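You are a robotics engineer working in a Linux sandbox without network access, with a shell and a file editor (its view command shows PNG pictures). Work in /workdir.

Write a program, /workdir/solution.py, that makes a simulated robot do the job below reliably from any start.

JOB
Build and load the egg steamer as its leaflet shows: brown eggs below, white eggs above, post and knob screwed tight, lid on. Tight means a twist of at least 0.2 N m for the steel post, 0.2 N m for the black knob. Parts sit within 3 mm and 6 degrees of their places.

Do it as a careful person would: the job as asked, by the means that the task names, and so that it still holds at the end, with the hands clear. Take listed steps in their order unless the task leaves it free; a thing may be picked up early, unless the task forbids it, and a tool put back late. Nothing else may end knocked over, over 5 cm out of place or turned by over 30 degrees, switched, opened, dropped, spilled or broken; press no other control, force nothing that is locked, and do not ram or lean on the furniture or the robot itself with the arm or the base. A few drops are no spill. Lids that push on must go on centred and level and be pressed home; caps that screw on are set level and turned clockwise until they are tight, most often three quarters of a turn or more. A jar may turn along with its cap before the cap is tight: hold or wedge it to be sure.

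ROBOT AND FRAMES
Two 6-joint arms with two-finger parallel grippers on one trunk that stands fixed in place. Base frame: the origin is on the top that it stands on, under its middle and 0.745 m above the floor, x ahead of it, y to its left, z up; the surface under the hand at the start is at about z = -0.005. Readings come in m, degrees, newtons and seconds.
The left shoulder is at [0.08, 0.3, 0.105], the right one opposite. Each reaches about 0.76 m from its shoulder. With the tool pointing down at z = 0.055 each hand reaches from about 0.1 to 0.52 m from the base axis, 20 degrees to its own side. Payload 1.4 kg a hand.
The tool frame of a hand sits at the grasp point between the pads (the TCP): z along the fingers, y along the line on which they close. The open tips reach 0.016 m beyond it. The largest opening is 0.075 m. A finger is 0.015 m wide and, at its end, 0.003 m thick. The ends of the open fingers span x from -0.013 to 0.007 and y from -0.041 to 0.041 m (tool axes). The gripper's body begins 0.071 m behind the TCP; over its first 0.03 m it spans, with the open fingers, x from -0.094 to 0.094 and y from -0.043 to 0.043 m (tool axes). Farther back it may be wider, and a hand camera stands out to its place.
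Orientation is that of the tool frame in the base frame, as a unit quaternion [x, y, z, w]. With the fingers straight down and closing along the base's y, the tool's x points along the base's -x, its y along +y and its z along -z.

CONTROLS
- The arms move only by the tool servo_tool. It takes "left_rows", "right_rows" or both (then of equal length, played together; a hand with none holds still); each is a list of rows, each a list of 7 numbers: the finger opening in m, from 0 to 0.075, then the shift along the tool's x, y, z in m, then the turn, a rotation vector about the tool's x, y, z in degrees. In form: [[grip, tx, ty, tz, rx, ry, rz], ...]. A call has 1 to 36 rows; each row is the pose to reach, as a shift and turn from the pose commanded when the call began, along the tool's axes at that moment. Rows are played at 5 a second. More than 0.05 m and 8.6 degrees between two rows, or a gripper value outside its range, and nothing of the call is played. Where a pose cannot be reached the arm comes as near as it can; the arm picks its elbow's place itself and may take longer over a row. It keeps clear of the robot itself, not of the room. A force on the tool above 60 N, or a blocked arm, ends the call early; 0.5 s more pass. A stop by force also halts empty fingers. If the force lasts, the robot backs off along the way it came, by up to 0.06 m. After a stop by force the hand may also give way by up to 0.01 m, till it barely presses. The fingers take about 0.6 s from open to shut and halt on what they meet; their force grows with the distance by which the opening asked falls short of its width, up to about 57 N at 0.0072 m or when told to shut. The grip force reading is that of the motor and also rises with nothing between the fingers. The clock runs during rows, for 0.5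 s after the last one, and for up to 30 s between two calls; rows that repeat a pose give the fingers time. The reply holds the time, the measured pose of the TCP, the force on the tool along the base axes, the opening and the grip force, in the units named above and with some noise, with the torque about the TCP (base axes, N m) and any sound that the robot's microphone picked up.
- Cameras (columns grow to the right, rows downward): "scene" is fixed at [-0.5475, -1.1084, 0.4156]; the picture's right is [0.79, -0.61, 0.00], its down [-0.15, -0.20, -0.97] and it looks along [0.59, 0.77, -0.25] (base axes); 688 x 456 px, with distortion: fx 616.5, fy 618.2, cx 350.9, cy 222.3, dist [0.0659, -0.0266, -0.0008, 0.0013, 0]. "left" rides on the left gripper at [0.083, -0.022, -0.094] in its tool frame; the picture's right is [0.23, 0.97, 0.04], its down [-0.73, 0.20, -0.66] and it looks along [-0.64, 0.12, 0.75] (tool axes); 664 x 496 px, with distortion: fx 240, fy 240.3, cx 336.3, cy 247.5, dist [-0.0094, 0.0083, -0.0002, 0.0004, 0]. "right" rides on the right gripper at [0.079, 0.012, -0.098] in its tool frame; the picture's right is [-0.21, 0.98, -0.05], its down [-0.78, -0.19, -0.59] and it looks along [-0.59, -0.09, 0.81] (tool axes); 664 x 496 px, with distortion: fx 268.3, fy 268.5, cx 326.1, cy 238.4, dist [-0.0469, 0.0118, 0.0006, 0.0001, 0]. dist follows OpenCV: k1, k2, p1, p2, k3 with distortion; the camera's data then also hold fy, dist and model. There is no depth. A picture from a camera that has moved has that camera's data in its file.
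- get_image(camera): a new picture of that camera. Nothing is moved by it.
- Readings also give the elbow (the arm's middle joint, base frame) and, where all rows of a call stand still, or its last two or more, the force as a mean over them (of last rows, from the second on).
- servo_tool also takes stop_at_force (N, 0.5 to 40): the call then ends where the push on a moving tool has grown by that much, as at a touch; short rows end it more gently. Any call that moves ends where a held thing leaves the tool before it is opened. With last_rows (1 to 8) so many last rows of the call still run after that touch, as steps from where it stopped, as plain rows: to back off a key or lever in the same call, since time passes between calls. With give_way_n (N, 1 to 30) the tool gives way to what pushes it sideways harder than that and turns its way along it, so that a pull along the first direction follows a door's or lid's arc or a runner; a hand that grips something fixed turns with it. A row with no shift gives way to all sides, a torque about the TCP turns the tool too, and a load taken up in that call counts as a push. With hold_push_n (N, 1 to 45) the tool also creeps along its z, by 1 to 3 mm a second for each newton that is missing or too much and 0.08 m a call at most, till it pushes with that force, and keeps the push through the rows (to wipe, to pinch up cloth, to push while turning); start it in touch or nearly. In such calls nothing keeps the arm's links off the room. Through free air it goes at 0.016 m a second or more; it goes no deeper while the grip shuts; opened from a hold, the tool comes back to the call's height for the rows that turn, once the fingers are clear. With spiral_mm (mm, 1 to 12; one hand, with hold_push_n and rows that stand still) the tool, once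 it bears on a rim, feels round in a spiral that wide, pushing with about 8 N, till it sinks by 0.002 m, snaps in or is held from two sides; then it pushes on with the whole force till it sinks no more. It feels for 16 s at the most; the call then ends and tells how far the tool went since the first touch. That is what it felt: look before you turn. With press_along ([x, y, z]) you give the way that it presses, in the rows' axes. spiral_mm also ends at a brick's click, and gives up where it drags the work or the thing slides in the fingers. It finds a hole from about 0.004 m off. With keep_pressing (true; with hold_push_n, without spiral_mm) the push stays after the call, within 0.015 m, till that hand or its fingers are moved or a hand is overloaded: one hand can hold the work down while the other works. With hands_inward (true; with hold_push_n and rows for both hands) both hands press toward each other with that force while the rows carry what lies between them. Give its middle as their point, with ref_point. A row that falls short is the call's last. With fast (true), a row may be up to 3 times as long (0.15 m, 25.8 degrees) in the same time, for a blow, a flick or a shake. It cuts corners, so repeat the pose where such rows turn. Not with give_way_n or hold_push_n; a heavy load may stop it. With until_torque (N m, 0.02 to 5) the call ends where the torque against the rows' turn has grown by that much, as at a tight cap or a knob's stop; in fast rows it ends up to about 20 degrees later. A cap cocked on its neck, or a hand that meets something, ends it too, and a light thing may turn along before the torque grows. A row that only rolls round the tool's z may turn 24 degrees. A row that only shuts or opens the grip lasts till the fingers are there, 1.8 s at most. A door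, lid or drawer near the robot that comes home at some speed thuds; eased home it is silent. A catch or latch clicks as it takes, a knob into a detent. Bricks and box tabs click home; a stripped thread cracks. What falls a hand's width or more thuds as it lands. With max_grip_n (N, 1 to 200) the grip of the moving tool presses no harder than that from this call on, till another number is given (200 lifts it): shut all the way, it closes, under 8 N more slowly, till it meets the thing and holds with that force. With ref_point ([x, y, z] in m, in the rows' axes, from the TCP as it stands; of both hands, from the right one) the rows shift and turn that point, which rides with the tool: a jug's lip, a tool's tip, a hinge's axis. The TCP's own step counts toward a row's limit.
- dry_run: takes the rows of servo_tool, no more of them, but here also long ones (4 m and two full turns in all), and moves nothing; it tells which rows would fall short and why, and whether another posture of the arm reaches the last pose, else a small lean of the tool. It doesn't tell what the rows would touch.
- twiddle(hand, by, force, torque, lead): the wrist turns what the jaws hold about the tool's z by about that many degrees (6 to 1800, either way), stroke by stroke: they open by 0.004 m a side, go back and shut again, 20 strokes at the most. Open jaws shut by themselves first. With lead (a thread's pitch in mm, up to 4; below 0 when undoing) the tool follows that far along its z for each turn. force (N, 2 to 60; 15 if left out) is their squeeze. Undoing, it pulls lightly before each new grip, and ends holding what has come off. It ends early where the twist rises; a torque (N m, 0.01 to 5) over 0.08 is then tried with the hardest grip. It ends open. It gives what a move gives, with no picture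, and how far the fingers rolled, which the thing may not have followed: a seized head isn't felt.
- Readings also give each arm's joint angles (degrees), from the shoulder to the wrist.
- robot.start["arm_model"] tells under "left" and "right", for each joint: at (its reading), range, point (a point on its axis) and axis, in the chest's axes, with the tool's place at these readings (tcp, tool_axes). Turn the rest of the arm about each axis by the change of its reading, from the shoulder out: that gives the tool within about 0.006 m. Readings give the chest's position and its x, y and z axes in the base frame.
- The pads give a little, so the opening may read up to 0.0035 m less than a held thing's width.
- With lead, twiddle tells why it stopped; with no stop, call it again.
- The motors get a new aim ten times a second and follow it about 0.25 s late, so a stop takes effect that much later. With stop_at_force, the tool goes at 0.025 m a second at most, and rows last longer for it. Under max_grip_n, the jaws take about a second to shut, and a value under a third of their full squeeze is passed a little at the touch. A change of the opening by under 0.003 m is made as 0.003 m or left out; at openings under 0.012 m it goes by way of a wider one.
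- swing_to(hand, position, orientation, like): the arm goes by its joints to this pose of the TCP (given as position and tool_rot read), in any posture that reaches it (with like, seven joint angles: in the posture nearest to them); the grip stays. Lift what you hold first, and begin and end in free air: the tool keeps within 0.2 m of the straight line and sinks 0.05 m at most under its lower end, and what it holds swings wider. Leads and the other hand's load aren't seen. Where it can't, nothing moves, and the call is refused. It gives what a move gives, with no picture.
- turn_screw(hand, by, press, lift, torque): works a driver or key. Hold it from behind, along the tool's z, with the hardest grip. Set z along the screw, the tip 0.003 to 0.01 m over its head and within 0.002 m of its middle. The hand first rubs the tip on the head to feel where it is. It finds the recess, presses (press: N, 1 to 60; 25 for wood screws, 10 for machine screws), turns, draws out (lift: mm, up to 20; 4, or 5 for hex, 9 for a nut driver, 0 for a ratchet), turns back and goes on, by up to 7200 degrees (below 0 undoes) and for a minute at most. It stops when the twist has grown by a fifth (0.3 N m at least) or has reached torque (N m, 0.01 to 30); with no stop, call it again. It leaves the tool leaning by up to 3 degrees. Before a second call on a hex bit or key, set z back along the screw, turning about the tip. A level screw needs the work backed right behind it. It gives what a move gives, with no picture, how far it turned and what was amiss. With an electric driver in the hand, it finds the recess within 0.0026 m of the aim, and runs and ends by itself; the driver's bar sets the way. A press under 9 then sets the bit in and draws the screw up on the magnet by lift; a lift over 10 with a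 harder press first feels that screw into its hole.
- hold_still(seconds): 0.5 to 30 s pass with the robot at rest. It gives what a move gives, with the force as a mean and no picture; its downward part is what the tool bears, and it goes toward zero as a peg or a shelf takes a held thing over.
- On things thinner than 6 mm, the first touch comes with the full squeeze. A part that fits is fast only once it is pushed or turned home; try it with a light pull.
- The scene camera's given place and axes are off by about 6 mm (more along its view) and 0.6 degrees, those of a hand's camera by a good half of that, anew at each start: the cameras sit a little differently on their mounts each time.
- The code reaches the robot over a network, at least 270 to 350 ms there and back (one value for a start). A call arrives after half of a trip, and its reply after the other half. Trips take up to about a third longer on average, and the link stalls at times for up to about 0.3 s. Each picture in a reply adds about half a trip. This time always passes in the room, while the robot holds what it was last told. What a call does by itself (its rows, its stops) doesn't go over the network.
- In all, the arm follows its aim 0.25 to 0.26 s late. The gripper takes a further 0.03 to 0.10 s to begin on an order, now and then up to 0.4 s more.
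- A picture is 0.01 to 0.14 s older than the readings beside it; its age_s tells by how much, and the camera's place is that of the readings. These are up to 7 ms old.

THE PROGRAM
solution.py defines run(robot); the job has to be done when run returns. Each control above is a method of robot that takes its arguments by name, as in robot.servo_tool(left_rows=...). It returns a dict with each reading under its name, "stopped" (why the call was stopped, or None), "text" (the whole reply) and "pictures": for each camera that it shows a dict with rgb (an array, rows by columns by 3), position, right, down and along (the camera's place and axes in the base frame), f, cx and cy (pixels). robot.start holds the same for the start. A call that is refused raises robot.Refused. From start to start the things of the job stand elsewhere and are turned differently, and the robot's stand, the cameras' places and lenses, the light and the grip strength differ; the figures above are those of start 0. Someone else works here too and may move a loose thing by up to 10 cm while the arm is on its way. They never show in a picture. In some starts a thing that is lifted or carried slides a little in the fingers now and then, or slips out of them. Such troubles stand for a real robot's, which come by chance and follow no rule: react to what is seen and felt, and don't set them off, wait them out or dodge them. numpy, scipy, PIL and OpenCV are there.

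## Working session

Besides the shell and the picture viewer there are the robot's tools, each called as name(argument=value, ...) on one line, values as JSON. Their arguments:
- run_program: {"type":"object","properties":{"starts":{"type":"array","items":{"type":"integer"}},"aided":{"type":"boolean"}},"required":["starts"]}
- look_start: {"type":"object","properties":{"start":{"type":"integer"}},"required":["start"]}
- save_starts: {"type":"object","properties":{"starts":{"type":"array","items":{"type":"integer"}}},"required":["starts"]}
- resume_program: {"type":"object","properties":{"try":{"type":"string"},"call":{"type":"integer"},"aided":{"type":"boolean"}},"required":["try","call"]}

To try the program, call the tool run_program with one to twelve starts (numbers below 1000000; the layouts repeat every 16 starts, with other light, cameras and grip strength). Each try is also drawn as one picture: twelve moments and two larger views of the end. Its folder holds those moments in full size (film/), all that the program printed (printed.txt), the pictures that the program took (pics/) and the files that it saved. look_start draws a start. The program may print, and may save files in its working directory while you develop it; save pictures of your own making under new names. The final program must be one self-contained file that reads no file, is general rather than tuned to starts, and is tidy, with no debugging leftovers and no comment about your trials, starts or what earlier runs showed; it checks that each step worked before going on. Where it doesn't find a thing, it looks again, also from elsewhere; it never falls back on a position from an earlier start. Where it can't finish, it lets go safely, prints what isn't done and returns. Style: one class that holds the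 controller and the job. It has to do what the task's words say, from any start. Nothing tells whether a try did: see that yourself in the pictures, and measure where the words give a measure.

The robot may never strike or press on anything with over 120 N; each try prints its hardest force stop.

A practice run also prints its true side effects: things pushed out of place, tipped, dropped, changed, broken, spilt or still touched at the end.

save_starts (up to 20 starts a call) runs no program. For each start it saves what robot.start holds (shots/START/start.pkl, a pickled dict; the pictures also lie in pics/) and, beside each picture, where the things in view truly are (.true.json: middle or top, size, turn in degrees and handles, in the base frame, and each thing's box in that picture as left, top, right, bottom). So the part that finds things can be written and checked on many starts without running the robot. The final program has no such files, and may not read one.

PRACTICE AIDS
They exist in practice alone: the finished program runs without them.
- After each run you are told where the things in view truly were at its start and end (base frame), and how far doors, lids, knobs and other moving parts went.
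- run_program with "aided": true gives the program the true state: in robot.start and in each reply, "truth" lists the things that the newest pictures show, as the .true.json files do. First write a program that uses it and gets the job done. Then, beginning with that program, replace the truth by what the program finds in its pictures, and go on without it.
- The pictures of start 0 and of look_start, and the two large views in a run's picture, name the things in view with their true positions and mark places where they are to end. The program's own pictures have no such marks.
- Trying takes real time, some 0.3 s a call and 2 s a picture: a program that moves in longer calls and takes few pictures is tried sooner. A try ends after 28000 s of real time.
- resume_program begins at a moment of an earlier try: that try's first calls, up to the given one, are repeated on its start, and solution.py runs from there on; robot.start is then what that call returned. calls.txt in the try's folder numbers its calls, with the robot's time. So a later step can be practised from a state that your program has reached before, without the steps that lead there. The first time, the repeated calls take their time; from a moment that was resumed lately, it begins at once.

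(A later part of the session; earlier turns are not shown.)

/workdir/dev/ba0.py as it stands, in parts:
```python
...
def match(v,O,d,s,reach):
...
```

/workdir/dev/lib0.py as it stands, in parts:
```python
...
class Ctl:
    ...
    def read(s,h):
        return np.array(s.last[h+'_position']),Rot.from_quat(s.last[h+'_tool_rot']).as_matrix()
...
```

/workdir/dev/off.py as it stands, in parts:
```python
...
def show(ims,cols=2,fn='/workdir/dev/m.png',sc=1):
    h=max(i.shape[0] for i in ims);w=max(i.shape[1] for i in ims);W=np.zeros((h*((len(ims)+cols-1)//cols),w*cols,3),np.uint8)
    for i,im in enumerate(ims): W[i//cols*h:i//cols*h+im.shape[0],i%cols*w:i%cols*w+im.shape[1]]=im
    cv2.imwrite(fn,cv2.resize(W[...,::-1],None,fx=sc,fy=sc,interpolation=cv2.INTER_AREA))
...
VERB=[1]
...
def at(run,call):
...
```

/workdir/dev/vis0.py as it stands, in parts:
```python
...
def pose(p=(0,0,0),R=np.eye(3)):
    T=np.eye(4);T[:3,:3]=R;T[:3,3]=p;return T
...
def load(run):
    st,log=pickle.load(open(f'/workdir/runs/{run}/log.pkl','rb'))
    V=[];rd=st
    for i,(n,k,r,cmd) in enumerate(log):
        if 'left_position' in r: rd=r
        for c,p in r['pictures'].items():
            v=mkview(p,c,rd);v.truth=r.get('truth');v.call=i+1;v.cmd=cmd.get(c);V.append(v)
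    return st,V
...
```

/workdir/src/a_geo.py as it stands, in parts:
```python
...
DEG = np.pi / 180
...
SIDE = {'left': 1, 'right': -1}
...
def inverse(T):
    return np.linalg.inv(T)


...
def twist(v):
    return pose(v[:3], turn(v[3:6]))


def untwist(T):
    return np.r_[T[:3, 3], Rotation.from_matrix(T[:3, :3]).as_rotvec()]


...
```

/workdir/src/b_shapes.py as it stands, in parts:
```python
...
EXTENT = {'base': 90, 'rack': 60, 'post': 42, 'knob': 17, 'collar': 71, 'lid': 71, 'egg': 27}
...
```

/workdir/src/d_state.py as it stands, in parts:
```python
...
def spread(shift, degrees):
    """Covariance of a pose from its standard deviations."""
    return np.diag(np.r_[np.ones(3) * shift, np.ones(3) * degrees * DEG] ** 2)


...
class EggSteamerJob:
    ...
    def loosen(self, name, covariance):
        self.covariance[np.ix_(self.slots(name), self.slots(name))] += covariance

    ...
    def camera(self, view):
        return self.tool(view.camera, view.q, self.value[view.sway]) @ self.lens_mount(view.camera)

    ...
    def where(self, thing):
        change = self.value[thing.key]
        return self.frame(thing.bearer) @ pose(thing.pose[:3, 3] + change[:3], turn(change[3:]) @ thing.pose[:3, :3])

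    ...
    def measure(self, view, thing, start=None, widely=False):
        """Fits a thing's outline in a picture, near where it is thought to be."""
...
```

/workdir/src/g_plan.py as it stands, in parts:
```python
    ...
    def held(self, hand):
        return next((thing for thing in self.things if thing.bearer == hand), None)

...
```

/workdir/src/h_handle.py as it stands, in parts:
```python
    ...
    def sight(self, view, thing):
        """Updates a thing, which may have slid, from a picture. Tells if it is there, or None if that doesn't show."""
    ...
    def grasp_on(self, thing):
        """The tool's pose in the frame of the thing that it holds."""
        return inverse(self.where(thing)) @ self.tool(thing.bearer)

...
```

```bash
cd /workdir/dev; export OMP_NUM_THREADS=1 OPENBLAS_NUM_THREADS=1; cat > t1.py <<'E'
exec(open('off.py').read())
ims=[cv2.imread(f'/workdir/runs/061_start520/ov/{c}.jpg')[...,::-1] for c in (1061,1063,1072,1134)]
show(ims,2,sc=.7)
E
python3 t1.py; cd ..; grep -E '^[0-9]+ (approach|EXTRA)' runs/061_start520/notes.txt | awk '$1>=1140 && $1<1180' | sed -E 's/dq \[[^]]*\]//; s/sag \[[^]]*\]//' | cut -c1-100 | head -24
```

```text
1140 approach [1.61 1.54 7.39]   F [-1.6, 0.4, 4.1]
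1141 approach [1.76 2.65 7.21]   F [-1.2, 0.3, 3.0]
1142 approach [3.14 4.32 6.67]   F [-2.0, -0.9, 1.4]
1143 approach [1.32 3.18 6.75]   F [-0.9, -0.7, 1.9]
1144 approach [2.58 1.99 6.57]   F [-1.3, 0.6, 2.9]
1145 approach [2.1  2.02 6.7 ]   F [-3.1, -1.0, -0.2]
1146 approach [2.18 1.48 6.66]   F [-2.6, -2.4, 1.3]
1147 approach [2.81 2.29 6.58]   F [-3.4, -0.5, 2.1]
1148 approach [2.62 3.1  6.7 ]   F [-1.2, 0.0, 2.6]
1149 approach [2.63 2.21 6.64]   F [-3.2, 0.1, 1.3]
1150 approach [3.14 1.58 6.63]   F [-3.3, -0.1, 0.4]
1151 approach [2.16 1.75 6.67]   F [-0.8, -0.8, 0.9]
1152 approach [3.06 4.16 6.62]   F [-1.6, -0.9, 2.7]
1153 approach [1.77 2.6  6.64]   F [-3.5, 0.7, -0.3]
1154 approach [1.99 1.94 6.51]   F [-1.7, 0.0, 2.3]
1155 approach [2.36 2.23 6.42]   F [-1.0, 0.0, 1.8]
1156 approach [2.47 1.69 6.64]   F [-2.1, -1.9, 0.8]
1157 approach [2.4  3.47 6.57]   F [-2.3, -1.8, -0.9]
1158 approach [2.02 1.26 6.49]   F [-1.8, -1.7, 1.1]
1159 approach [2.19 1.9  6.61]   F [-2.3, -1.0, 2.5]
1160 approach [3.9  2.01 6.39]   F [-2.2, -0.8, 0.9]
1161 approach [2.22 2.55 6.51]   F [-2.8, -0.1, 3.8]
1162 approach [2.8  2.41 6.69]   F [-0.3, 0.5, 2.6]
1163 approach [2.26 2.65 6.46]   F [-2.5, -0.4, 0.8]
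```

View /workdir/dev/m.png

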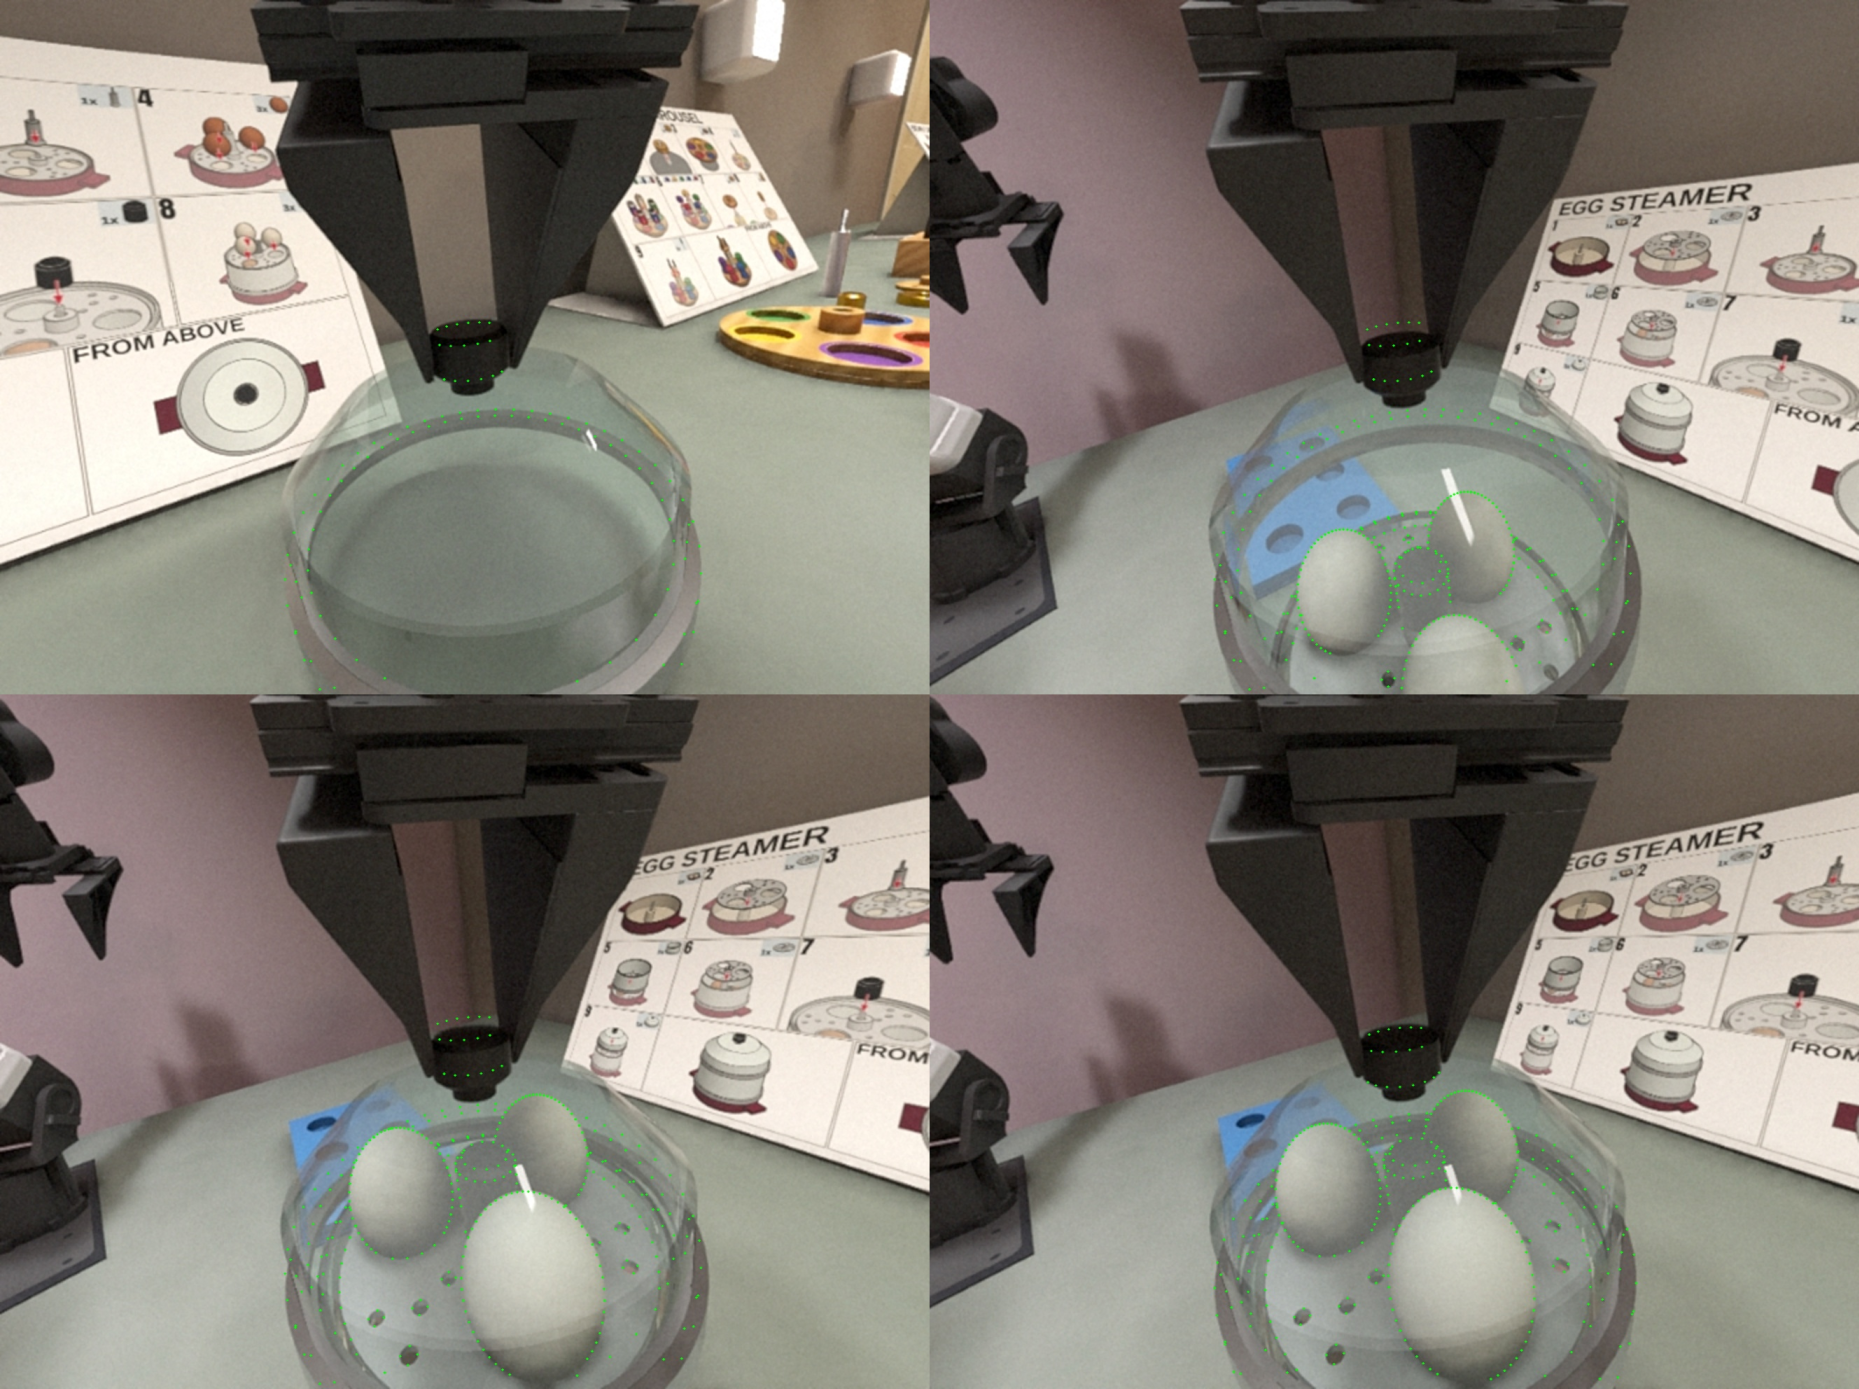

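```bash
cd /workdir; cat src/d_state.py
```

```text
# ---------------------------------------------------------------- the controller and the job

def spread(shift, degrees):
    """Covariance of a pose from its standard deviations."""
    return np.diag(np.r_[np.ones(3) * shift, np.ones(3) * degrees * DEG] ** 2)


def flex(hand, q):
    """How far the joints give under the hand's weight without their motors noticing."""
    levers = carry(tool_at(hand, q), np.array([-30, 0, -90]))[..., None, :] - arm_points(hand, q)
    out, aside, _ = np.moveaxis(levers @ about(Z, q[..., 0])[..., :3, :3], (-1, -2), (0, 1))
    return np.stack([0 * out[0], 1.05 * out[0], -0.3 * out[1], 2.45 * out[2],
                     -3 * aside[3] * np.cos(q[..., 1:4].sum(-1)), 0 * out[0]], -1) * DEG / 500


def jacobian(hand, q):
    """Shift and turn of the tool, in the base's axes, for each joint."""
    T = tool_at(hand, q)
    return np.kron(np.eye(2), T[:3, :3]) @ np.array([untwist(inverse(T) @ tool_at(hand, q + step)) * 1e6
                                                     for step in np.eye(6) * 1e-6]).T


def over(grasp, height):
    """A tool pose drawn up along its pads. At the foot of an arm, whose shoulder overhangs it, it is also drawn back."""
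    near = min(level(grasp[:3, 3] - top) for top in SHOULDER.values()) < 115
    way = Z - 0.7 * near * grasp[:3, 2] * [1, 1, 0]
    return pose(np.multiply.outer(height, way - grasp[:3, 1] * (way @ grasp[:3, 1]))) @ grasp


def parking(hand, spot=300 * X):
    """How an arm waits while the other one works at a spot: swung outward, unless its elbow would then overhang that."""
    return posture(hand, 0 if spot[0] < 90 and SIDE[hand] * spot[1] > 60 else -60, 150, 240, 0, 26)


def cut_short(reply):
    """Why a call ended before its last row, if it did."""
    return reply['stopped'] or next((reply[key] for key in reply if 'out of reach' in key), None)


def arm_doubt(hand):
    """Covariance of the stand's pose and the joints' zeros, which together leave the tool about right at home."""
    mix = np.eye(12)
    mix[:3, 6:] = -jacobian(hand, HOME)[:3]
    return mix @ np.diag(np.r_[2, 2, 2, np.array([0.4, 0.4, 0.2, 0.6, 0.3, 0.3, 2.8, 2.2, 2.6]) * DEG] ** 2) @ mix.T


HOME = np.array([0, 25, 75, 80, 0, 0]) * DEG
SWAY = np.array([0.14, 0.09, 0.07, 0.12, 0.1, 0.1]) * DEG
KEPT_VIEWS = 20
REACHES = (12, 8, 8, 5, 5, 3, 3, 2, 1.5, 1.5)


class EggSteamerJob:
    """Keeps one Kalman estimate of the arms' errors and the parts' poses, and works from it."""

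    def __init__(self, robot):
        self.robot = robot
        self.reading, self.q, self.opening = {}, {}, {}
        self.take_reading(robot.start)
        self.value, self.covariance = {}, np.zeros((0, 0))
        self.add_unknown('table', [-5.], [[5. ** 2]])
        self.add_unknown('scale', [1.04], [[0.06 ** 2]])
        self.mount, self.sways, self.serial = {}, {}, itertools.count()
        self.casts = dict.fromkeys(SIDE, np.ones(3))
        self.first_views = {hand: make_view(hand, robot.start['pictures'][hand]) for hand in SIDE}
        for hand in SIDE:
            self.mount[hand] = inverse(tool_at(hand, self.q[hand])) @ self.first_views[hand].given
            self.add_unknown((hand, 'mount'), np.zeros(6), spread((2.2, 2.2, 5), 0.35))
            self.add_unknown((hand, 'arm'), np.r_[-1, 0, -2.8, 0, -0.9 * DEG, np.zeros(7)], arm_doubt(hand))
            self.sways[hand] = [(next(self.serial), self.q[hand])]
            self.add_unknown(self.sways[hand][0][0], np.zeros(6), np.diag(SWAY ** 2))
        self.things, self.base, self.errand, self.latest, self.search_spots = [], None, None, None, SEARCH_SPOTS
        self.start_motion()

    def take_reading(self, reply):
        self.reading = reply
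        for hand, side in SIDE.items():
            a = reply[hand + '_joint angles']
            axes = tool_at(hand, np.array([-side * a[0], a[1], a[3], a[4], side * (90 - a[5]), -side * a[6]]) * DEG)[:3, :3]
            self.q[hand] = joints_for(hand, pose(np.multiply(reply[hand + '_position'], 1000), axes))
            self.opening[hand] = 1000 * reply[hand + '_gripper_width']

    # ------------------------------------------------------------ the estimate

    @property
    def scale(self):
        return self.value['scale'][0]

    @property
    def table(self):
        return self.value['table'][0]

    def slots(self, *names):
        ends = dict(zip(self.value, np.cumsum([len(v) for v in self.value.values()])))
        return np.concatenate([np.arange(ends[name] - len(self.value[name]), ends[name]) for name in names])

    def drop_unknown(self, name):
        if name in self.value:
            gone = self.slots(name)
            self.covariance = np.delete(np.delete(self.covariance, gone, 0), gone, 1)
            del self.value[name]

    def add_unknown(self, name, value, covariance):
        self.drop_unknown(name)
        self.value[name] = np.array(value, float)
        self.covariance = np.pad(self.covariance, (0, len(value)))
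        self.loosen(name, covariance)

    def loosen(self, name, covariance):
        self.covariance[np.ix_(self.slots(name), self.slots(name))] += covariance

    def snapshot(self):
        return {name: value.copy() for name, value in self.value.items()}, self.covariance.copy()

    def kept_sway(self, hand, q):
        """The share of the joints' latest play and flex that still holds in another posture."""
        way = np.linalg.norm(q - self.sways[hand][-1][1], axis=-1, keepdims=True)
        return np.exp(-way / (25 * DEG))

    def renew_sway(self, hand):
        old, new, kept = self.sways[hand][-1][0], next(self.serial), self.kept_sway(hand, self.q[hand])
        if kept > 0.99:
            return
        self.add_unknown(new, kept * self.value[old], np.zeros((6, 6)))
        self.covariance[self.slots(new)] = kept * self.covariance[self.slots(old)]
        self.covariance[:, self.slots(new)] = kept * self.covariance[:, self.slots(old)]
        self.loosen(new, (1 - kept ** 2) * np.diag(SWAY ** 2))
        self.loosen((hand, 'arm'), (1 - kept) * np.diag(np.r_[[0.1] * 3, [0.015 * DEG] * 9] ** 2))
        self.sways[hand].append((new, self.q[hand]))
        if len(self.sways[hand]) > KEPT_VIEWS:
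            self.drop_unknown(self.sways[hand].pop(0)[0])

    def tool(self, hand, q=None, sway=None):
        """Where the tool truly is at these joint readings."""
        q = self.q[hand] if q is None else q
        if sway is None:
            sway = self.kept_sway(hand, q) * self.value[self.sways[hand][-1][0]]
        return self.stand(hand) @ tool_at(hand, q + self.value[hand, 'arm'][6:] + sway + flex(hand, q))

    def stand(self, hand):
        return pose(SHOULDER[hand]) @ twist(self.value[hand, 'arm']) @ pose(-SHOULDER[hand])

    def joints(self, hand, T):
        """The joint readings at which the tool truly is at this pose."""
        q = joints_for(hand, inverse(self.stand(hand)) @ T) - self.value[hand, 'arm'][6:]
        q -= flex(hand, q)
        return q - self.kept_sway(hand, q) * self.value[self.sways[hand][-1][0]]

    def camera(self, view):
        return self.tool(view.camera, view.q, self.value[view.sway]) @ self.lens_mount(view.camera)

    def lens_mount(self, hand):
        return self.mount[hand] @ twist(self.value[hand, 'mount'])

    def frame(self, bearer):
        if bearer == 'table':
            return pose(Z * self.table)
        return self.tool(bearer) if isinstance(bearer, str) else self.where(bearer)

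    def where(self, thing):
        change = self.value[thing.key]
        return self.frame(thing.bearer) @ pose(thing.pose[:3, 3] + change[:3], turn(change[3:]) @ thing.pose[:3, :3])

    def put(self, thing, bearer, T, covariance, pivot=None):
        """Notes that a thing is at pose T and goes with the table, a hand or another thing."""
        thing.bearer, thing.pose = bearer, inverse(self.frame(bearer)) @ T
        lever = np.eye(6)
        if pivot is not None:
            lever[:3, 3:] = np.cross(np.eye(3), thing.pose[:3, 3] - pivot).T
        self.add_unknown(thing.key, np.zeros(6), lever @ covariance @ lever.T)

    def unknowns_of(self, bearer):
        if bearer == 'table':
            return ['table']
        if isinstance(bearer, str):
            return [(bearer, 'arm'), self.sways[bearer][-1][0]]
        return [bearer.key] + self.unknowns_of(bearer.bearer)

    def linearise(self, model, names):
        """A model's pose and scale, and their slopes by the whole estimate."""
        M, scale = model()
        back, slopes = inverse(M), np.zeros((7, len(self.covariance)))
        for name in set(names):
            for i, slot in enumerate(self.slots(name)):
                self.value[name][i] += 1e-5
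                moved, grown = model()
                self.value[name][i] -= 1e-5
                D = back @ moved
                slopes[:, slot] = np.array([*D[:3, 3], D[2, 1], D[0, 2], D[1, 0], grown - scale]) * 1e5
        return M, scale, slopes

    def learn(self, model, names, fit, floor):
        """Iterated Kalman step with an outline fit; the floor is what the fit itself may be off by."""
        values, vectors = np.linalg.eigh(fit.information)
        root = (vectors * np.sqrt(np.maximum(values, 1e-9))).T
        wanted, noise = np.linalg.solve(root.T, fit.pull), np.eye(7) + root @ floor @ root.T
        start = np.concatenate(list(self.value.values()))
        change, cuts = np.zeros(len(start)), np.cumsum([len(v) for v in self.value.values()])[:-1]
        for _ in range(3):
            M, scale, slopes = self.linearise(model, names)
            H = root @ slopes
            miss = wanted - root @ np.r_[untwist(inverse(fit.pose) @ M), scale - fit.scale] + H @ change
            gain = np.linalg.solve(H @ self.covariance @ H.T + noise, H @ self.covariance).T
            step, change = gain @ miss - change, gain @ miss
            self.value = dict(zip(self.value, np.split(start + change, cuts)))
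            if np.abs(slopes @ step)[3:6].max() < 0.5 * DEG:
                break
        self.covariance -= gain @ (H @ self.covariance)
        self.covariance = (self.covariance + self.covariance.T) / 2

    # ------------------------------------------------------------ seeing

    def view(self, hand):
        view = make_view(hand, self.robot.get_image(camera=hand)['pictures'][hand])
        for arm in SIDE:
            self.renew_sway(arm)
        view.q, view.sway, view.opening = self.q[hand], self.sways[hand][-1][0], self.opening[hand]
        view.free, view.cast = gripper_mask(view, self.lens_mount(hand), view.opening), self.casts[hand]
        return view

    def sight_fingers(self, views):
        """Finds how a camera sits on its hand from the fingers in pictures that share one opening."""
        hand, lines = views[0].camera, finger_outline(views[0].camera, views[0].opening)
        view = make_view(hand, dict(views[0].picture, rgb=np.mean([v.picture['rgb'] for v in views], 0)))

        def model():
            return inverse(self.lens_mount(hand)), 1.0

        floor = np.diag(np.r_[[0.15] * 3, [0.1 * DEG] * 3, 1e-4] ** 2)
        M, scale, slopes = self.linearise(model, [(hand, 'mount')])
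        fit = fit_outline(view, M, scale, lambda N, _: lines[in_picture(view, project(view, carry(N, lines[:, :3])))],
                          slopes @ self.covariance @ slopes.T + floor, (24, 16, 12, 8, 5, 3, 2, 1.5))
        if fit and fit.support > 0.5:
            self.learn(model, [(hand, 'mount')], fit, floor)

    def visible_lines(self, view, thing):
        """A function that gives the thing's unhidden outline for a pose in the camera's frame."""
        camera, here = self.camera(view), self.where(thing)
        sight = unit(here[:3, 3] - camera[:3, 3])
        screens = [(pose(-shoulder) @ camera, [(0, 40, -105, 45)]) for shoulder in SHOULDER.values()
                   if rod_gap(shoulder, camera[:3, 3], here[:3, 3], 190) < 0]
        for other in self.things:
            there = self.where(other)
            if other is not thing and np.linalg.norm(np.cross(there[:3, 3] - camera[:3, 3], sight)) < 190:
                screens.append((inverse(there) @ camera, SHAPES[other.kind]['solids']))

        def visible(M, scale):
            lines = outline(thing.kind, inverse(M)[:3, 3] / scale)
            points = carry(M, lines[:, :3] * scale)
            shown = in_picture(view, project(view, points)) & (points[:, 2] > 20)
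            for into, solids in screens:
                shown &= ~hidden(carry(into, points) / scale, into[:3, 3] / scale, solids, -1)
            visible.share = shown.mean()
            return lines[shown]

        return visible

    def measure(self, view, thing, start=None, widely=False):
        """Fits a thing's outline in a picture, near where it is thought to be."""
        def model():
            return inverse(self.camera(view)) @ self.where(thing), self.scale

        names = ['scale', (view.camera, 'arm'), (view.camera, 'mount'), view.sway] + self.unknowns_of(thing)
        visible = self.visible_lines(view, thing)
        lines = visible(*model())
        if len(lines) < 12:
            return None
        M, scale, slopes = self.linearise(model, names)
        blur = np.linalg.norm(M[:3, 3]) / view.focus[0]
        size = np.linalg.norm(np.ptp(lines[:, :3], axis=0)) / 2
        floor = np.diag(np.r_[[0.3 * blur] * 3, [0.4 * blur / size] * 3, 0.4 * blur / size] ** 2)
        prior = slopes @ self.covariance @ slopes.T + floor
        rows = edge_gaps(view, M, scale, lines, 1)[2]
        doubt = 2.5 * np.sqrt(((rows @ prior) * rows).sum(1).max())
        starts = [(start, doubt + 3 if start is None else 6)]
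        if thing.kind == 'post' and doubt * blur > 2:
            across = unit(np.cross(inverse(M)[:3, 3], Z))
            starts += [(M @ pose(across * shift), 4) for shift in (-6, -3, 0, 3, 6)]
        if widely:
            variances, ways = np.linalg.eigh(prior[:3, :3])
            starts += [(M @ pose(ways[:, 1:] @ (np.sqrt(variances[1:]) * spot)), 10)
                       for radius in (0.8, 1.8) for spot in ring(radius, 0, 8)[:, :2]]
        fits = [fit_outline(view, M, scale, visible, prior, [r for r in REACHES if r < widest], start)
                for start, widest in starts]
        fit = max(filter(None, fits), key=lambda fit: fit.support - 0.01 * fit.strain, default=None)
        if fit:
            fit.share, fit.blur = visible.share, blur
            fit.accept = lambda: self.learn(model, names, fit, floor)
        return fit
```

```bash
cd /workdir; for k in 'glass lid' 'glass collar' 'egg rack' 'steel post' 'black knob'; do echo "$k: $(cat runs/0[3-6]*/notes.txt | grep -E "^[0-9]+ PECKS $k" | awk '{print $NF}' | sort -n | uniq -c | awk '{printf "%s x%s, ",$2,$1}')"; done; grep -E '^[0-9]+ TROUBLE.*does not go on' runs/0[3-6]*/notes.txt | cut -c1-120
```

```text
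glass lid: 1 x47, 2 x2, 
glass collar: 1 x48, 6 x1, 11 x1, 
egg rack: 1 x85, 2 x16, 3 x3, 4 x2, 5 x1, 14 x1, 
steel post: 1 x22, 2 x12, 3 x13, 4 x2, 5 x1, 6 x1, 8 x2, 9 x1, 10 x1, 11 x1, 14 x1, 16 x1, 17 x1, 19 x1, 
black knob: 1 x23, 2 x11, 3 x5, 4 x1, 5 x7, 6 x1, 7 x3, 8 x1, 
runs/054_start499/notes.txt:149 TROUBLE the steel post does not go on 
runs/054_start499/notes.txt:196 TROUBLE the steel post does not go on 
runs/054_start499/notes.txt:246 TROUBLE the steel post does not go on 
runs/055_start514/notes.txt:139 TROUBLE the steel post does not go on 
runs/061_start520/notes.txt:1122 TROUBLE the glass lid does not go on 
runs/061_start520/notes.txt:1184 TROUBLE the glass lid does not go on 
```

```bash
cd /workdir; grep -n "def fit_outline" -A48 src/c_vision.py; grep -n "SUPPORT =" src/*.py; grep -n "'lid'" -A4 src/b_shapes.py | head -20
```

```text
89:def fit_outline(view, M, scale, visible, prior, reaches, start=None):
90-    """Pulls an outline onto the picture's edges, within a prior covariance of shift, turn and scale."""
91-    stiffness = np.linalg.inv(prior)
92-    change = np.zeros(7) if start is None else np.r_[untwist(inverse(M) @ start), 0]
93-    for reach in reaches:
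94-        N, size = M @ twist(change), scale + change[6]
95-        lines = visible(N, size)
96-        if len(lines) < 8:
97-            return None
98-        gaps, found, slopes = edge_gaps(view, N, size, lines, reach)
99-        step = np.zeros(7)
100-        for _ in range(4):
101-            weights = found / (1 + ((gaps - slopes @ step) / (0.4 * reach)) ** 2) ** 2 / (0.4 * reach) ** 2
102-            information = slopes.T * weights @ slopes
103-            step = np.linalg.solve(information + stiffness, slopes.T * weights @ gaps - stiffness @ change)
104-        change = np.r_[untwist(twist(change) @ twist(step)), change[6] + step[6]]
105-    misses = gaps - slopes @ step
106-    return SimpleNamespace(pose=M @ twist(change), scale=scale + change[6], information=information,
107-                           pull=slopes.T * weights @ misses, strain=float(change @ stiffness @ change),
108-                           support=np.mean(found & (np.abs(misses) < 0.9)),
109-                           closeness=np.mean(found * np.exp(-(misses / 0.5) ** 2)))
110-
111-
112-SKY_STEP, SKY_ROWS, SKY_COLUMNS, EDGE_WAYS = 0.3 * DEG, 320, 1200, 12
113-
114-
115-def on_sky(rays, tangents):
116-    """Row (from straight down), column (bearing) and edge direction of world rays."""
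117-    east = unit(np.stack([-rays[..., 1], rays[..., 0], 0 * rays[..., 0]], -1))
118-    way = np.arctan2((tangents * np.cross(unit(rays), east)).sum(-1), (tangents * east).sum(-1))
119-    row = np.arctan2(np.hypot(rays[..., 0], rays[..., 1]), -rays[..., 2]) / SKY_STEP
120-    column = np.arctan2(rays[..., 1], rays[..., 0]) / SKY_STEP
121-    return np.minimum(row.round().astype(int), SKY_ROWS - 1), column.round().astype(int), way / np.pi * EDGE_WAYS
122-
123-
124-def world_rays(view, camera, pixels):
125-    matrix = np.array([[view.focus[0], 0, view.centre[0]], [0, view.focus[1], view.centre[1]], [0, 0, 1]])
126-    flat = cv2.undistortPoints(np.asarray(pixels, float).reshape(-1, 1, 2), matrix, view.lens)[:, 0]
127-    return unit(np.c_[flat, np.ones(len(flat))]) @ camera[:3, :3].T
128-
129-
130-def sky_maps(view, camera):
131-    """Packed maps of the nearness to an edge, by edge direction, over the rays about the camera's plumb line.
132-
133-    In these maps a thing that circles the camera's foot only shifts along the columns."""
134-    gx, gy = gradients(view)
135-    xx, yy, xy = (cv2.GaussianBlur((a * b).sum(2), (0, 0), 0.6) for a, b in ((gx, gx), (gy, gy), (gx, gy)))
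136-    angle, strength = 0.5 * np.arctan2(2 * xy, xx - yy), np.sqrt(np.hypot(xx - yy, 2 * xy)) / view.grain
137-    edges = cv2.Canny((50 * strength * np.cos(angle)).astype(np.int16), (50 * strength * np.sin(angle)).astype(np.int16),
src/b_shapes.py:33:EGG_SUPPORT = np.array([24.1, -0.47, 3.1, 0.47, -0.22])
src/c_vision.py:237:SUPPORT = {'base': 0.6, 'rack': 0.55, 'post': 0.5, 'knob': 0.55, 'collar': 0.5, 'lid': 0.5, 'egg': 0.7}
25:    'lid': dict(rings=[(70.7, -0.8, 44), (70.75, 9.6, 44), (63.9, 9.5, 44), (13.1, 64.3, 20), (13.2, 75.8, 20)],
26-                flanks=[(13.1, 65, 13.2, 75, 4), (66.6, 11, 67, 29, 3)],
27-                solids=[(67.5, 71, 0, 9.6), (63.8, 71, 7, 9.6), (0, 13.1, 64.3, 76.2), (0, 7, 58, 66)],
28-                glass=[(63.8, 66.6, 8, 34), (50, 60, 32, 44), (35, 47, 42, 53), (0, 30, 51, 61)]),
29-    'egg': dict(rings=[], flanks=[], solids=[(0, 18.5, -13, 10), (0, 13, -21, 19)]),
--
31:MIDDLE = {'base': 20, 'rack': 5, 'post': 35, 'knob': 12, 'collar': 38, 'lid': 38, 'egg': 0}
32:EXTENT = {'base': 90, 'rack': 60, 'post': 42, 'knob': 17, 'collar': 71, 'lid': 71, 'egg': 27}
33-EGG_SUPPORT = np.array([24.1, -0.47, 3.1, 0.47, -0.22])
34-
35-
36-def ring(radius, height, count, x=0, y=0):
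```

```bash
cd /workdir/dev; export OMP_NUM_THREADS=1 OPENBLAS_NUM_THREADS=1; cat > t4.py <<'E'
exec(open('off.py').read())
VERB[0]=0
for call in (1061,1063,1072,1128,1134,1190,1195):
    j,v=at('061_start520',call);v.cast=j.casts[v.camera]
    t=j.held('right');j.loosen(t.key,spread((4,.8,4),4)*4)
    M=inverse(j.camera(v))@j.where(t);G=j.grasp_on(t)@pose(8*Z)
    res=[];t0=time.time()
    for x,z,r in itertools.product((-3,0,3),(0,3,6),(-4,0,4)):
        f=j.measure(v,t,start=M@G@twist(np.array([x,0,z,0,r*DEG,0]))@inverse(G))
        d=untwist(inverse(M@G)@f.pose@G)
        res.append((round(f.support,2),(x,z,r),round(f.strain,1),d[:3],d[3:]/DEG))
    res.sort(key=lambda r:-r[0]);print(call,'%.1fs'%(time.time()-t0),[r[0] for r in res])
    for r in res[:3]: print('   ',*r)
E
python3 t4.py
```

```text
1061 0.8s [np.float64(0.75), np.float64(0.75), np.float64(0.75), np.float64(0.6), np.float64(0.54), np.float64(0.52), np.float64(0.51), np.float64(0.47), np.float64(0.47), np.float64(0.4), np.float64(0.4), np.float64(0.38), np.float64(0.38), np.float64(0.37), np.float64(0.37), np.float64(0.36), np.float64(0.34), np.float64(0.34), np.float64(0.33), np.float64(0.32), np.float64(0.32), np.float64(0.28), np.float64(0.26), np.float64(0.25), np.float64(0.24), np.float64(0.23), np.float64(0.23)]
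    0.75 (-3, 0, 4) 0.0 [-0.06 -0.08 -0.06] [ 0.04  0.12 -0.16]
    0.75 (0, 0, 0) 0.0 [-0.06 -0.08 -0.06] [ 0.04  0.12 -0.16]
    0.75 (0, 3, 0) 0.0 [-0.06 -0.08 -0.06] [ 0.04  0.12 -0.16]
1063 0.8s [np.float64(0.68), np.float64(0.5), np.float64(0.46), np.float64(0.45), np.float64(0.41), np.float64(0.4), np.float64(0.36), np.float64(0.36), np.float64(0.33), np.float64(0.32), np.float64(0.3), np.float64(0.29), np.float64(0.28), np.float64(0.27), np.float64(0.27), np.float64(0.27), np.float64(0.26), np.float64(0.25), np.float64(0.25), np.float64(0.25), np.float64(0.24), np.float64(0.24), np.float64(0.23), np.float64(0.22), np.float64(0.22), np.float64(0.21), np.float64(0.2)]
    0.68 (3, 3, 4) 0.7 [ 3.1  -0.12  2.83] [-0.26  2.82 -0.09]
    0.5 (3, 0, 0) 0.4 [4.17 0.28 0.61] [ 0.13  0.57 -0.09]
    0.46 (0, 3, 4) 0.7 [-0.46 -0.07  4.31] [-0.15  4.75  0.08]
1072 0.8s [np.float64(0.77), np.float64(0.77), np.float64(0.77), np.float64(0.51), np.float64(0.51), np.float64(0.5), np.float64(0.48), np.float64(0.47), np.float64(0.41), np.float64(0.4), np.float64(0.4), np.float64(0.39), np.float64(0.38), np.float64(0.33), np.float64(0.32), np.float64(0.3), np.float64(0.3), np.float64(0.29), np.float64(0.29), np.float64(0.27), np.float64(0.27), np.float64(0.26), np.float64(0.26), np.float64(0.26), np.float64(0.25), np.float64(0.24), np.float64(0.24)]
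    0.77 (0, 6, 4) 0.5 [ 3.2  -0.13  2.67] [-0.23  1.64 -0.32]
    0.77 (3, 0, 0) 0.5 [ 3.19 -0.11  2.68] [-0.21  1.65 -0.3 ]
    0.77 (3, 3, 4) 0.5 [ 3.2  -0.13  2.67] [-0.23  1.64 -0.32]
1128 0.8s [np.float64(0.64), np.float64(0.64), np.float64(0.64), np.float64(0.64), np.float64(0.64), np.float64(0.52), np.float64(0.46), np.float64(0.44), np.float64(0.44), np.float64(0.43), np.float64(0.35), np.float64(0.33), np.float64(0.32), np.float64(0.32), np.float64(0.31), np.float64(0.3), np.float64(0.3), np.float64(0.3), np.float64(0.29), np.float64(0.29), np.float64(0.27), np.float64(0.26), np.float64(0.26), np.float64(0.24), np.float64(0.23), np.float64(0.22), np.float64(0.15)]
    0.64 (0, 0, 4) 0.3 [ 3.   -0.    2.41] [-0.21  1.01 -0.19]
    0.64 (0, 3, 4) 0.3 [ 3.   -0.01  2.41] [-0.21  1.02 -0.19]
    0.64 (0, 6, 4) 0.3 [ 3.   -0.01  2.41] [-0.21  1.02 -0.19]
1134 0.8s [np.float64(0.75), np.float64(0.75), np.float64(0.75), np.float64(0.75), np.float64(0.75), np.float64(0.54), np.float64(0.51), np.float64(0.48), np.float64(0.46), np.float64(0.41), np.float64(0.4), np.float64(0.37), np.float64(0.37), np.float64(0.36), np.float64(0.35), np.float64(0.35), np.float64(0.35), np.float64(0.32), np.float64(0.32), np.float64(0.3), np.float64(0.28), np.float64(0.28), np.float64(0.28), np.float64(0.26), np.float64(0.25), np.float64(0.24), np.float64(0.22)]
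    0.75 (0, 0, 4) 0.3 [ 3.07 -0.07  2.27] [-0.27  0.93 -0.12]
    0.75 (0, 3, 4) 0.3 [ 3.07 -0.07  2.27] [-0.28  0.93 -0.12]
    0.75 (0, 6, 4) 0.3 [ 3.07 -0.07  2.27] [-0.28  0.93 -0.12]
1190 0.8s [np.float64(0.67), np.float64(0.67), np.float64(0.66), np.float64(0.51), np.float64(0.47), np.float64(0.46), np.float64(0.4), np.float64(0.39), np.float64(0.39), np.float64(0.38), np.float64(0.37), np.float64(0.35), np.float64(0.34), np.float64(0.34), np.float64(0.33), np.float64(0.33), np.float64(0.32), np.float64(0.32), np.float64(0.31), np.float64(0.29), np.float64(0.24), np.float64(0.24), np.float64(0.22), np.float64(0.22), np.float64(0.21), np.float64(0.19), np.float64(0.16)]
    0.67 (0, 6, 4) 0.6 [ 2.84 -0.02  4.9 ] [-0.25  1.66 -0.42]
    0.67 (3, 6, 0) 0.6 [ 2.84 -0.02  4.9 ] [-0.25  1.66 -0.43]
    0.66 (0, 3, 4) 0.6 [ 2.84 -0.02  4.9 ] [-0.25  1.66 -0.43]
1195 0.8s [np.float64(0.77), np.float64(0.77), np.float64(0.77), np.float64(0.77), np.float64(0.77), np.float64(0.48), np.float64(0.48), np.float64(0.47), np.float64(0.47), np.float64(0.44), np.float64(0.43), np.float64(0.42), np.float64(0.39), np.float64(0.39), np.float64(0.38), np.float64(0.38), np.float64(0.37), np.float64(0.37), np.float64(0.36), np.float64(0.35), np.float64(0.35), np.float64(0.35), np.float64(0.35), np.float64(0.34), np.float64(0.34), np.float64(0.33), np.float64(0.31)]
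    0.77 (-3, 0, 0) 0.0 [ 0.09  0.08 -0.28] [-0.86 -0.01 -1.27]
    0.77 (-3, 0, 4) 0.0 [ 0.09  0.09 -0.28] [-0.87 -0.01 -1.28]
    0.77 (-3, 3, 4) 0.0 [ 0.09  0.08 -0.27] [-0.87 -0.01 -1.28]
```

```bash
cd /workdir/dev; export OMP_NUM_THREADS=1 OPENBLAS_NUM_THREADS=1; cat > t4.py <<'E'
exec(open('off.py').read())
VERB[0]=0
import re
rng=np.random.default_rng(1)
def grid(j,v,t,xs,zs,rs):
    M=inverse(j.camera(v))@j.where(t);G=j.grasp_on(t)@pose(8*Z)
    F=[j.measure(v,t,start=M@G@twist(np.array([x,0,z,0,r*DEG,0]))@inverse(G)) for x,z,r in itertools.product(xs,zs,rs)]
    return max(f.support for f in F if f)
score={}
for run in sorted(glob.glob('/workdir/runs/061_*')):
    L=open(run+'/notes.txt').read().splitlines();run=run.split('/')[-1]
    cs=sorted({int(l.split()[0]) for l in L if re.match(r'\d+  sight (glass|egg rack)',l)}&{int(l.split()[0]) for l in L if re.match(r'\d+ look',l)})
    for call in cs:
        d=pickle.load(open(f'/workdir/runs/{run}/st/%03d.pkl'%call,'rb'))[0]
        if not any(t.bearer in list(SIDE) and EXTENT[t.kind]>50 for t in d['things']): continue
        j,v=at(run,call);v.cast=j.casts[v.camera];t=j.held(v.camera)
        if not t: continue
        j.sight(v,t);ref=j.measure(v,t).support
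        a=rng.uniform(0,2*np.pi);s=rng.uniform(2,7);r=rng.normal()*3
        t.pose=pose(8*Z)@twist(np.array([s*np.cos(a),0,s*np.sin(a),0,r*DEG,0]))@pose(-8*Z)@t.pose
        j.loosen(t.key,spread((4,.8,4),4)*(2.5/4)**2)
        out=[j.measure(v,t).support,j.measure(v,t,widely=True).support,grid(j,v,t,(-4,0,4),(-4,0,4),(-4,0,4)),grid(j,v,t,(-5,-2.5,0,2.5,5),(-5,-2.5,0,2.5,5),(-3,0,3))]
        score.setdefault(t.kind,[]).append([o>ref-.06 for o in out])
        if min(out)<ref-.06: print(run,call,t.kind,'s %.1f r %.1f ref %.2f'%(s,r,ref),np.array(out),flush=True)
for k,s in score.items(): print(k,len(s),np.mean(s,0))
E
timeout 560 python3 t4.py
```

```text
061_start499 368 collar s 5.8 r 1.6 ref 0.66 [0.39 0.49 0.54 0.74]
061_start499 370 collar s 5.9 r -1.4 ref 0.71 [0.68 0.68 0.54 0.67]
061_start499 375 collar s 2.7 r -0.9 ref 0.64 [0.48 0.67 0.69 0.7 ]
061_start499 403 rack s 5.6 r -0.5 ref 0.76 [0.5  0.77 0.77 0.78]
061_start499 704 lid s 5.1 r -1.1 ref 0.75 [0.36 0.77 0.77 0.77]
061_start499 710 lid s 6.6 r 2.0 ref 0.80 [0.35 0.8  0.8  0.8 ]
061_start515 406 collar s 5.8 r -1.5 ref 0.72 [0.5  0.76 0.76 0.77]
061_start515 416 collar s 6.0 r -1.5 ref 0.71 [0.52 0.51 0.78 0.78]
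061_start515 438 rack s 6.3 r 2.7 ref 0.90 [0.31 0.91 0.92 0.91]
061_start515 447 rack s 5.2 r -2.9 ref 0.68 [0.31 0.68 0.68 0.68]
061_start515 802 lid s 6.0 r -4.9 ref 0.76 [0.23 0.47 0.77 0.77]
061_start515 807 lid s 4.4 r -0.9 ref 0.77 [0.51 0.77 0.77 0.78]
061_start520 639 collar s 6.1 r -1.9 ref 0.76 [0.39 0.71 0.72 0.76]
061_start520 678 rack s 4.0 r -0.3 ref 0.83 [0.54 0.83 0.83 0.83]
061_start520 1134 lid s 5.8 r 2.6 ref 0.74 [0.54 0.74 0.59 0.75]
061_start521 55 rack s 5.6 r -7.4 ref 0.89 [0.5  0.89 0.89 0.89]
061_start521 569 collar s 4.9 r 1.6 ref 0.60 [0.53 0.55 0.59 0.59]
061_start521 571 collar s 6.0 r -0.5 ref 0.72 [0.62 0.74 0.74 0.74]
061_start521 577 collar s 6.6 r -2.9 ref 0.74 [0.16 0.79 0.79 0.73]
061_start521 930 lid s 2.7 r -3.5 ref 0.65 [0.29 0.47 0.64 0.64]
061_start521 932 lid s 3.5 r -3.2 ref 0.65 [0.32 0.37 0.65 0.65]
061_start521 939 lid s 5.7 r -2.7 ref 0.71 [0.33 0.71 0.71 0.71]
061_start531 387 collar s 6.7 r 2.0 ref 0.74 [0.55 0.72 0.72 0.73]
061_start531 389 collar s 5.8 r -1.8 ref 0.72 [0.5  0.67 0.54 0.7 ]
061_start531 396 collar s 3.9 r 0.3 ref 0.72 [0.64 0.72 0.67 0.72]
061_start531 744 lid s 3.5 r 8.6 ref 0.73 [0.19 0.27 0.5  0.48]
061_start536 628 collar s 6.3 r 6.1 ref 0.72 [0.32 0.39 0.69 0.46]
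061_start536 630 collar s 3.4 r -2.0 ref 0.73 [0.52 0.74 0.73 0.74]
061_start536 637 collar s 2.4 r 5.6 ref 0.77 [0.46 0.58 0.76 0.74]
061_start536 1011 lid s 2.8 r 0.2 ref 0.74 [0.45 0.74 0.74 0.74]
061_start536 1013 lid s 5.6 r -1.0 ref 0.79 [0.62 0.8  0.8  0.8 ]
rack 36 [0.86 1.   1.   1.  ]
collar 18 [0.22 0.78 0.83 0.94]
lid 22 [0.5  0.82 0.91 0.95]
```

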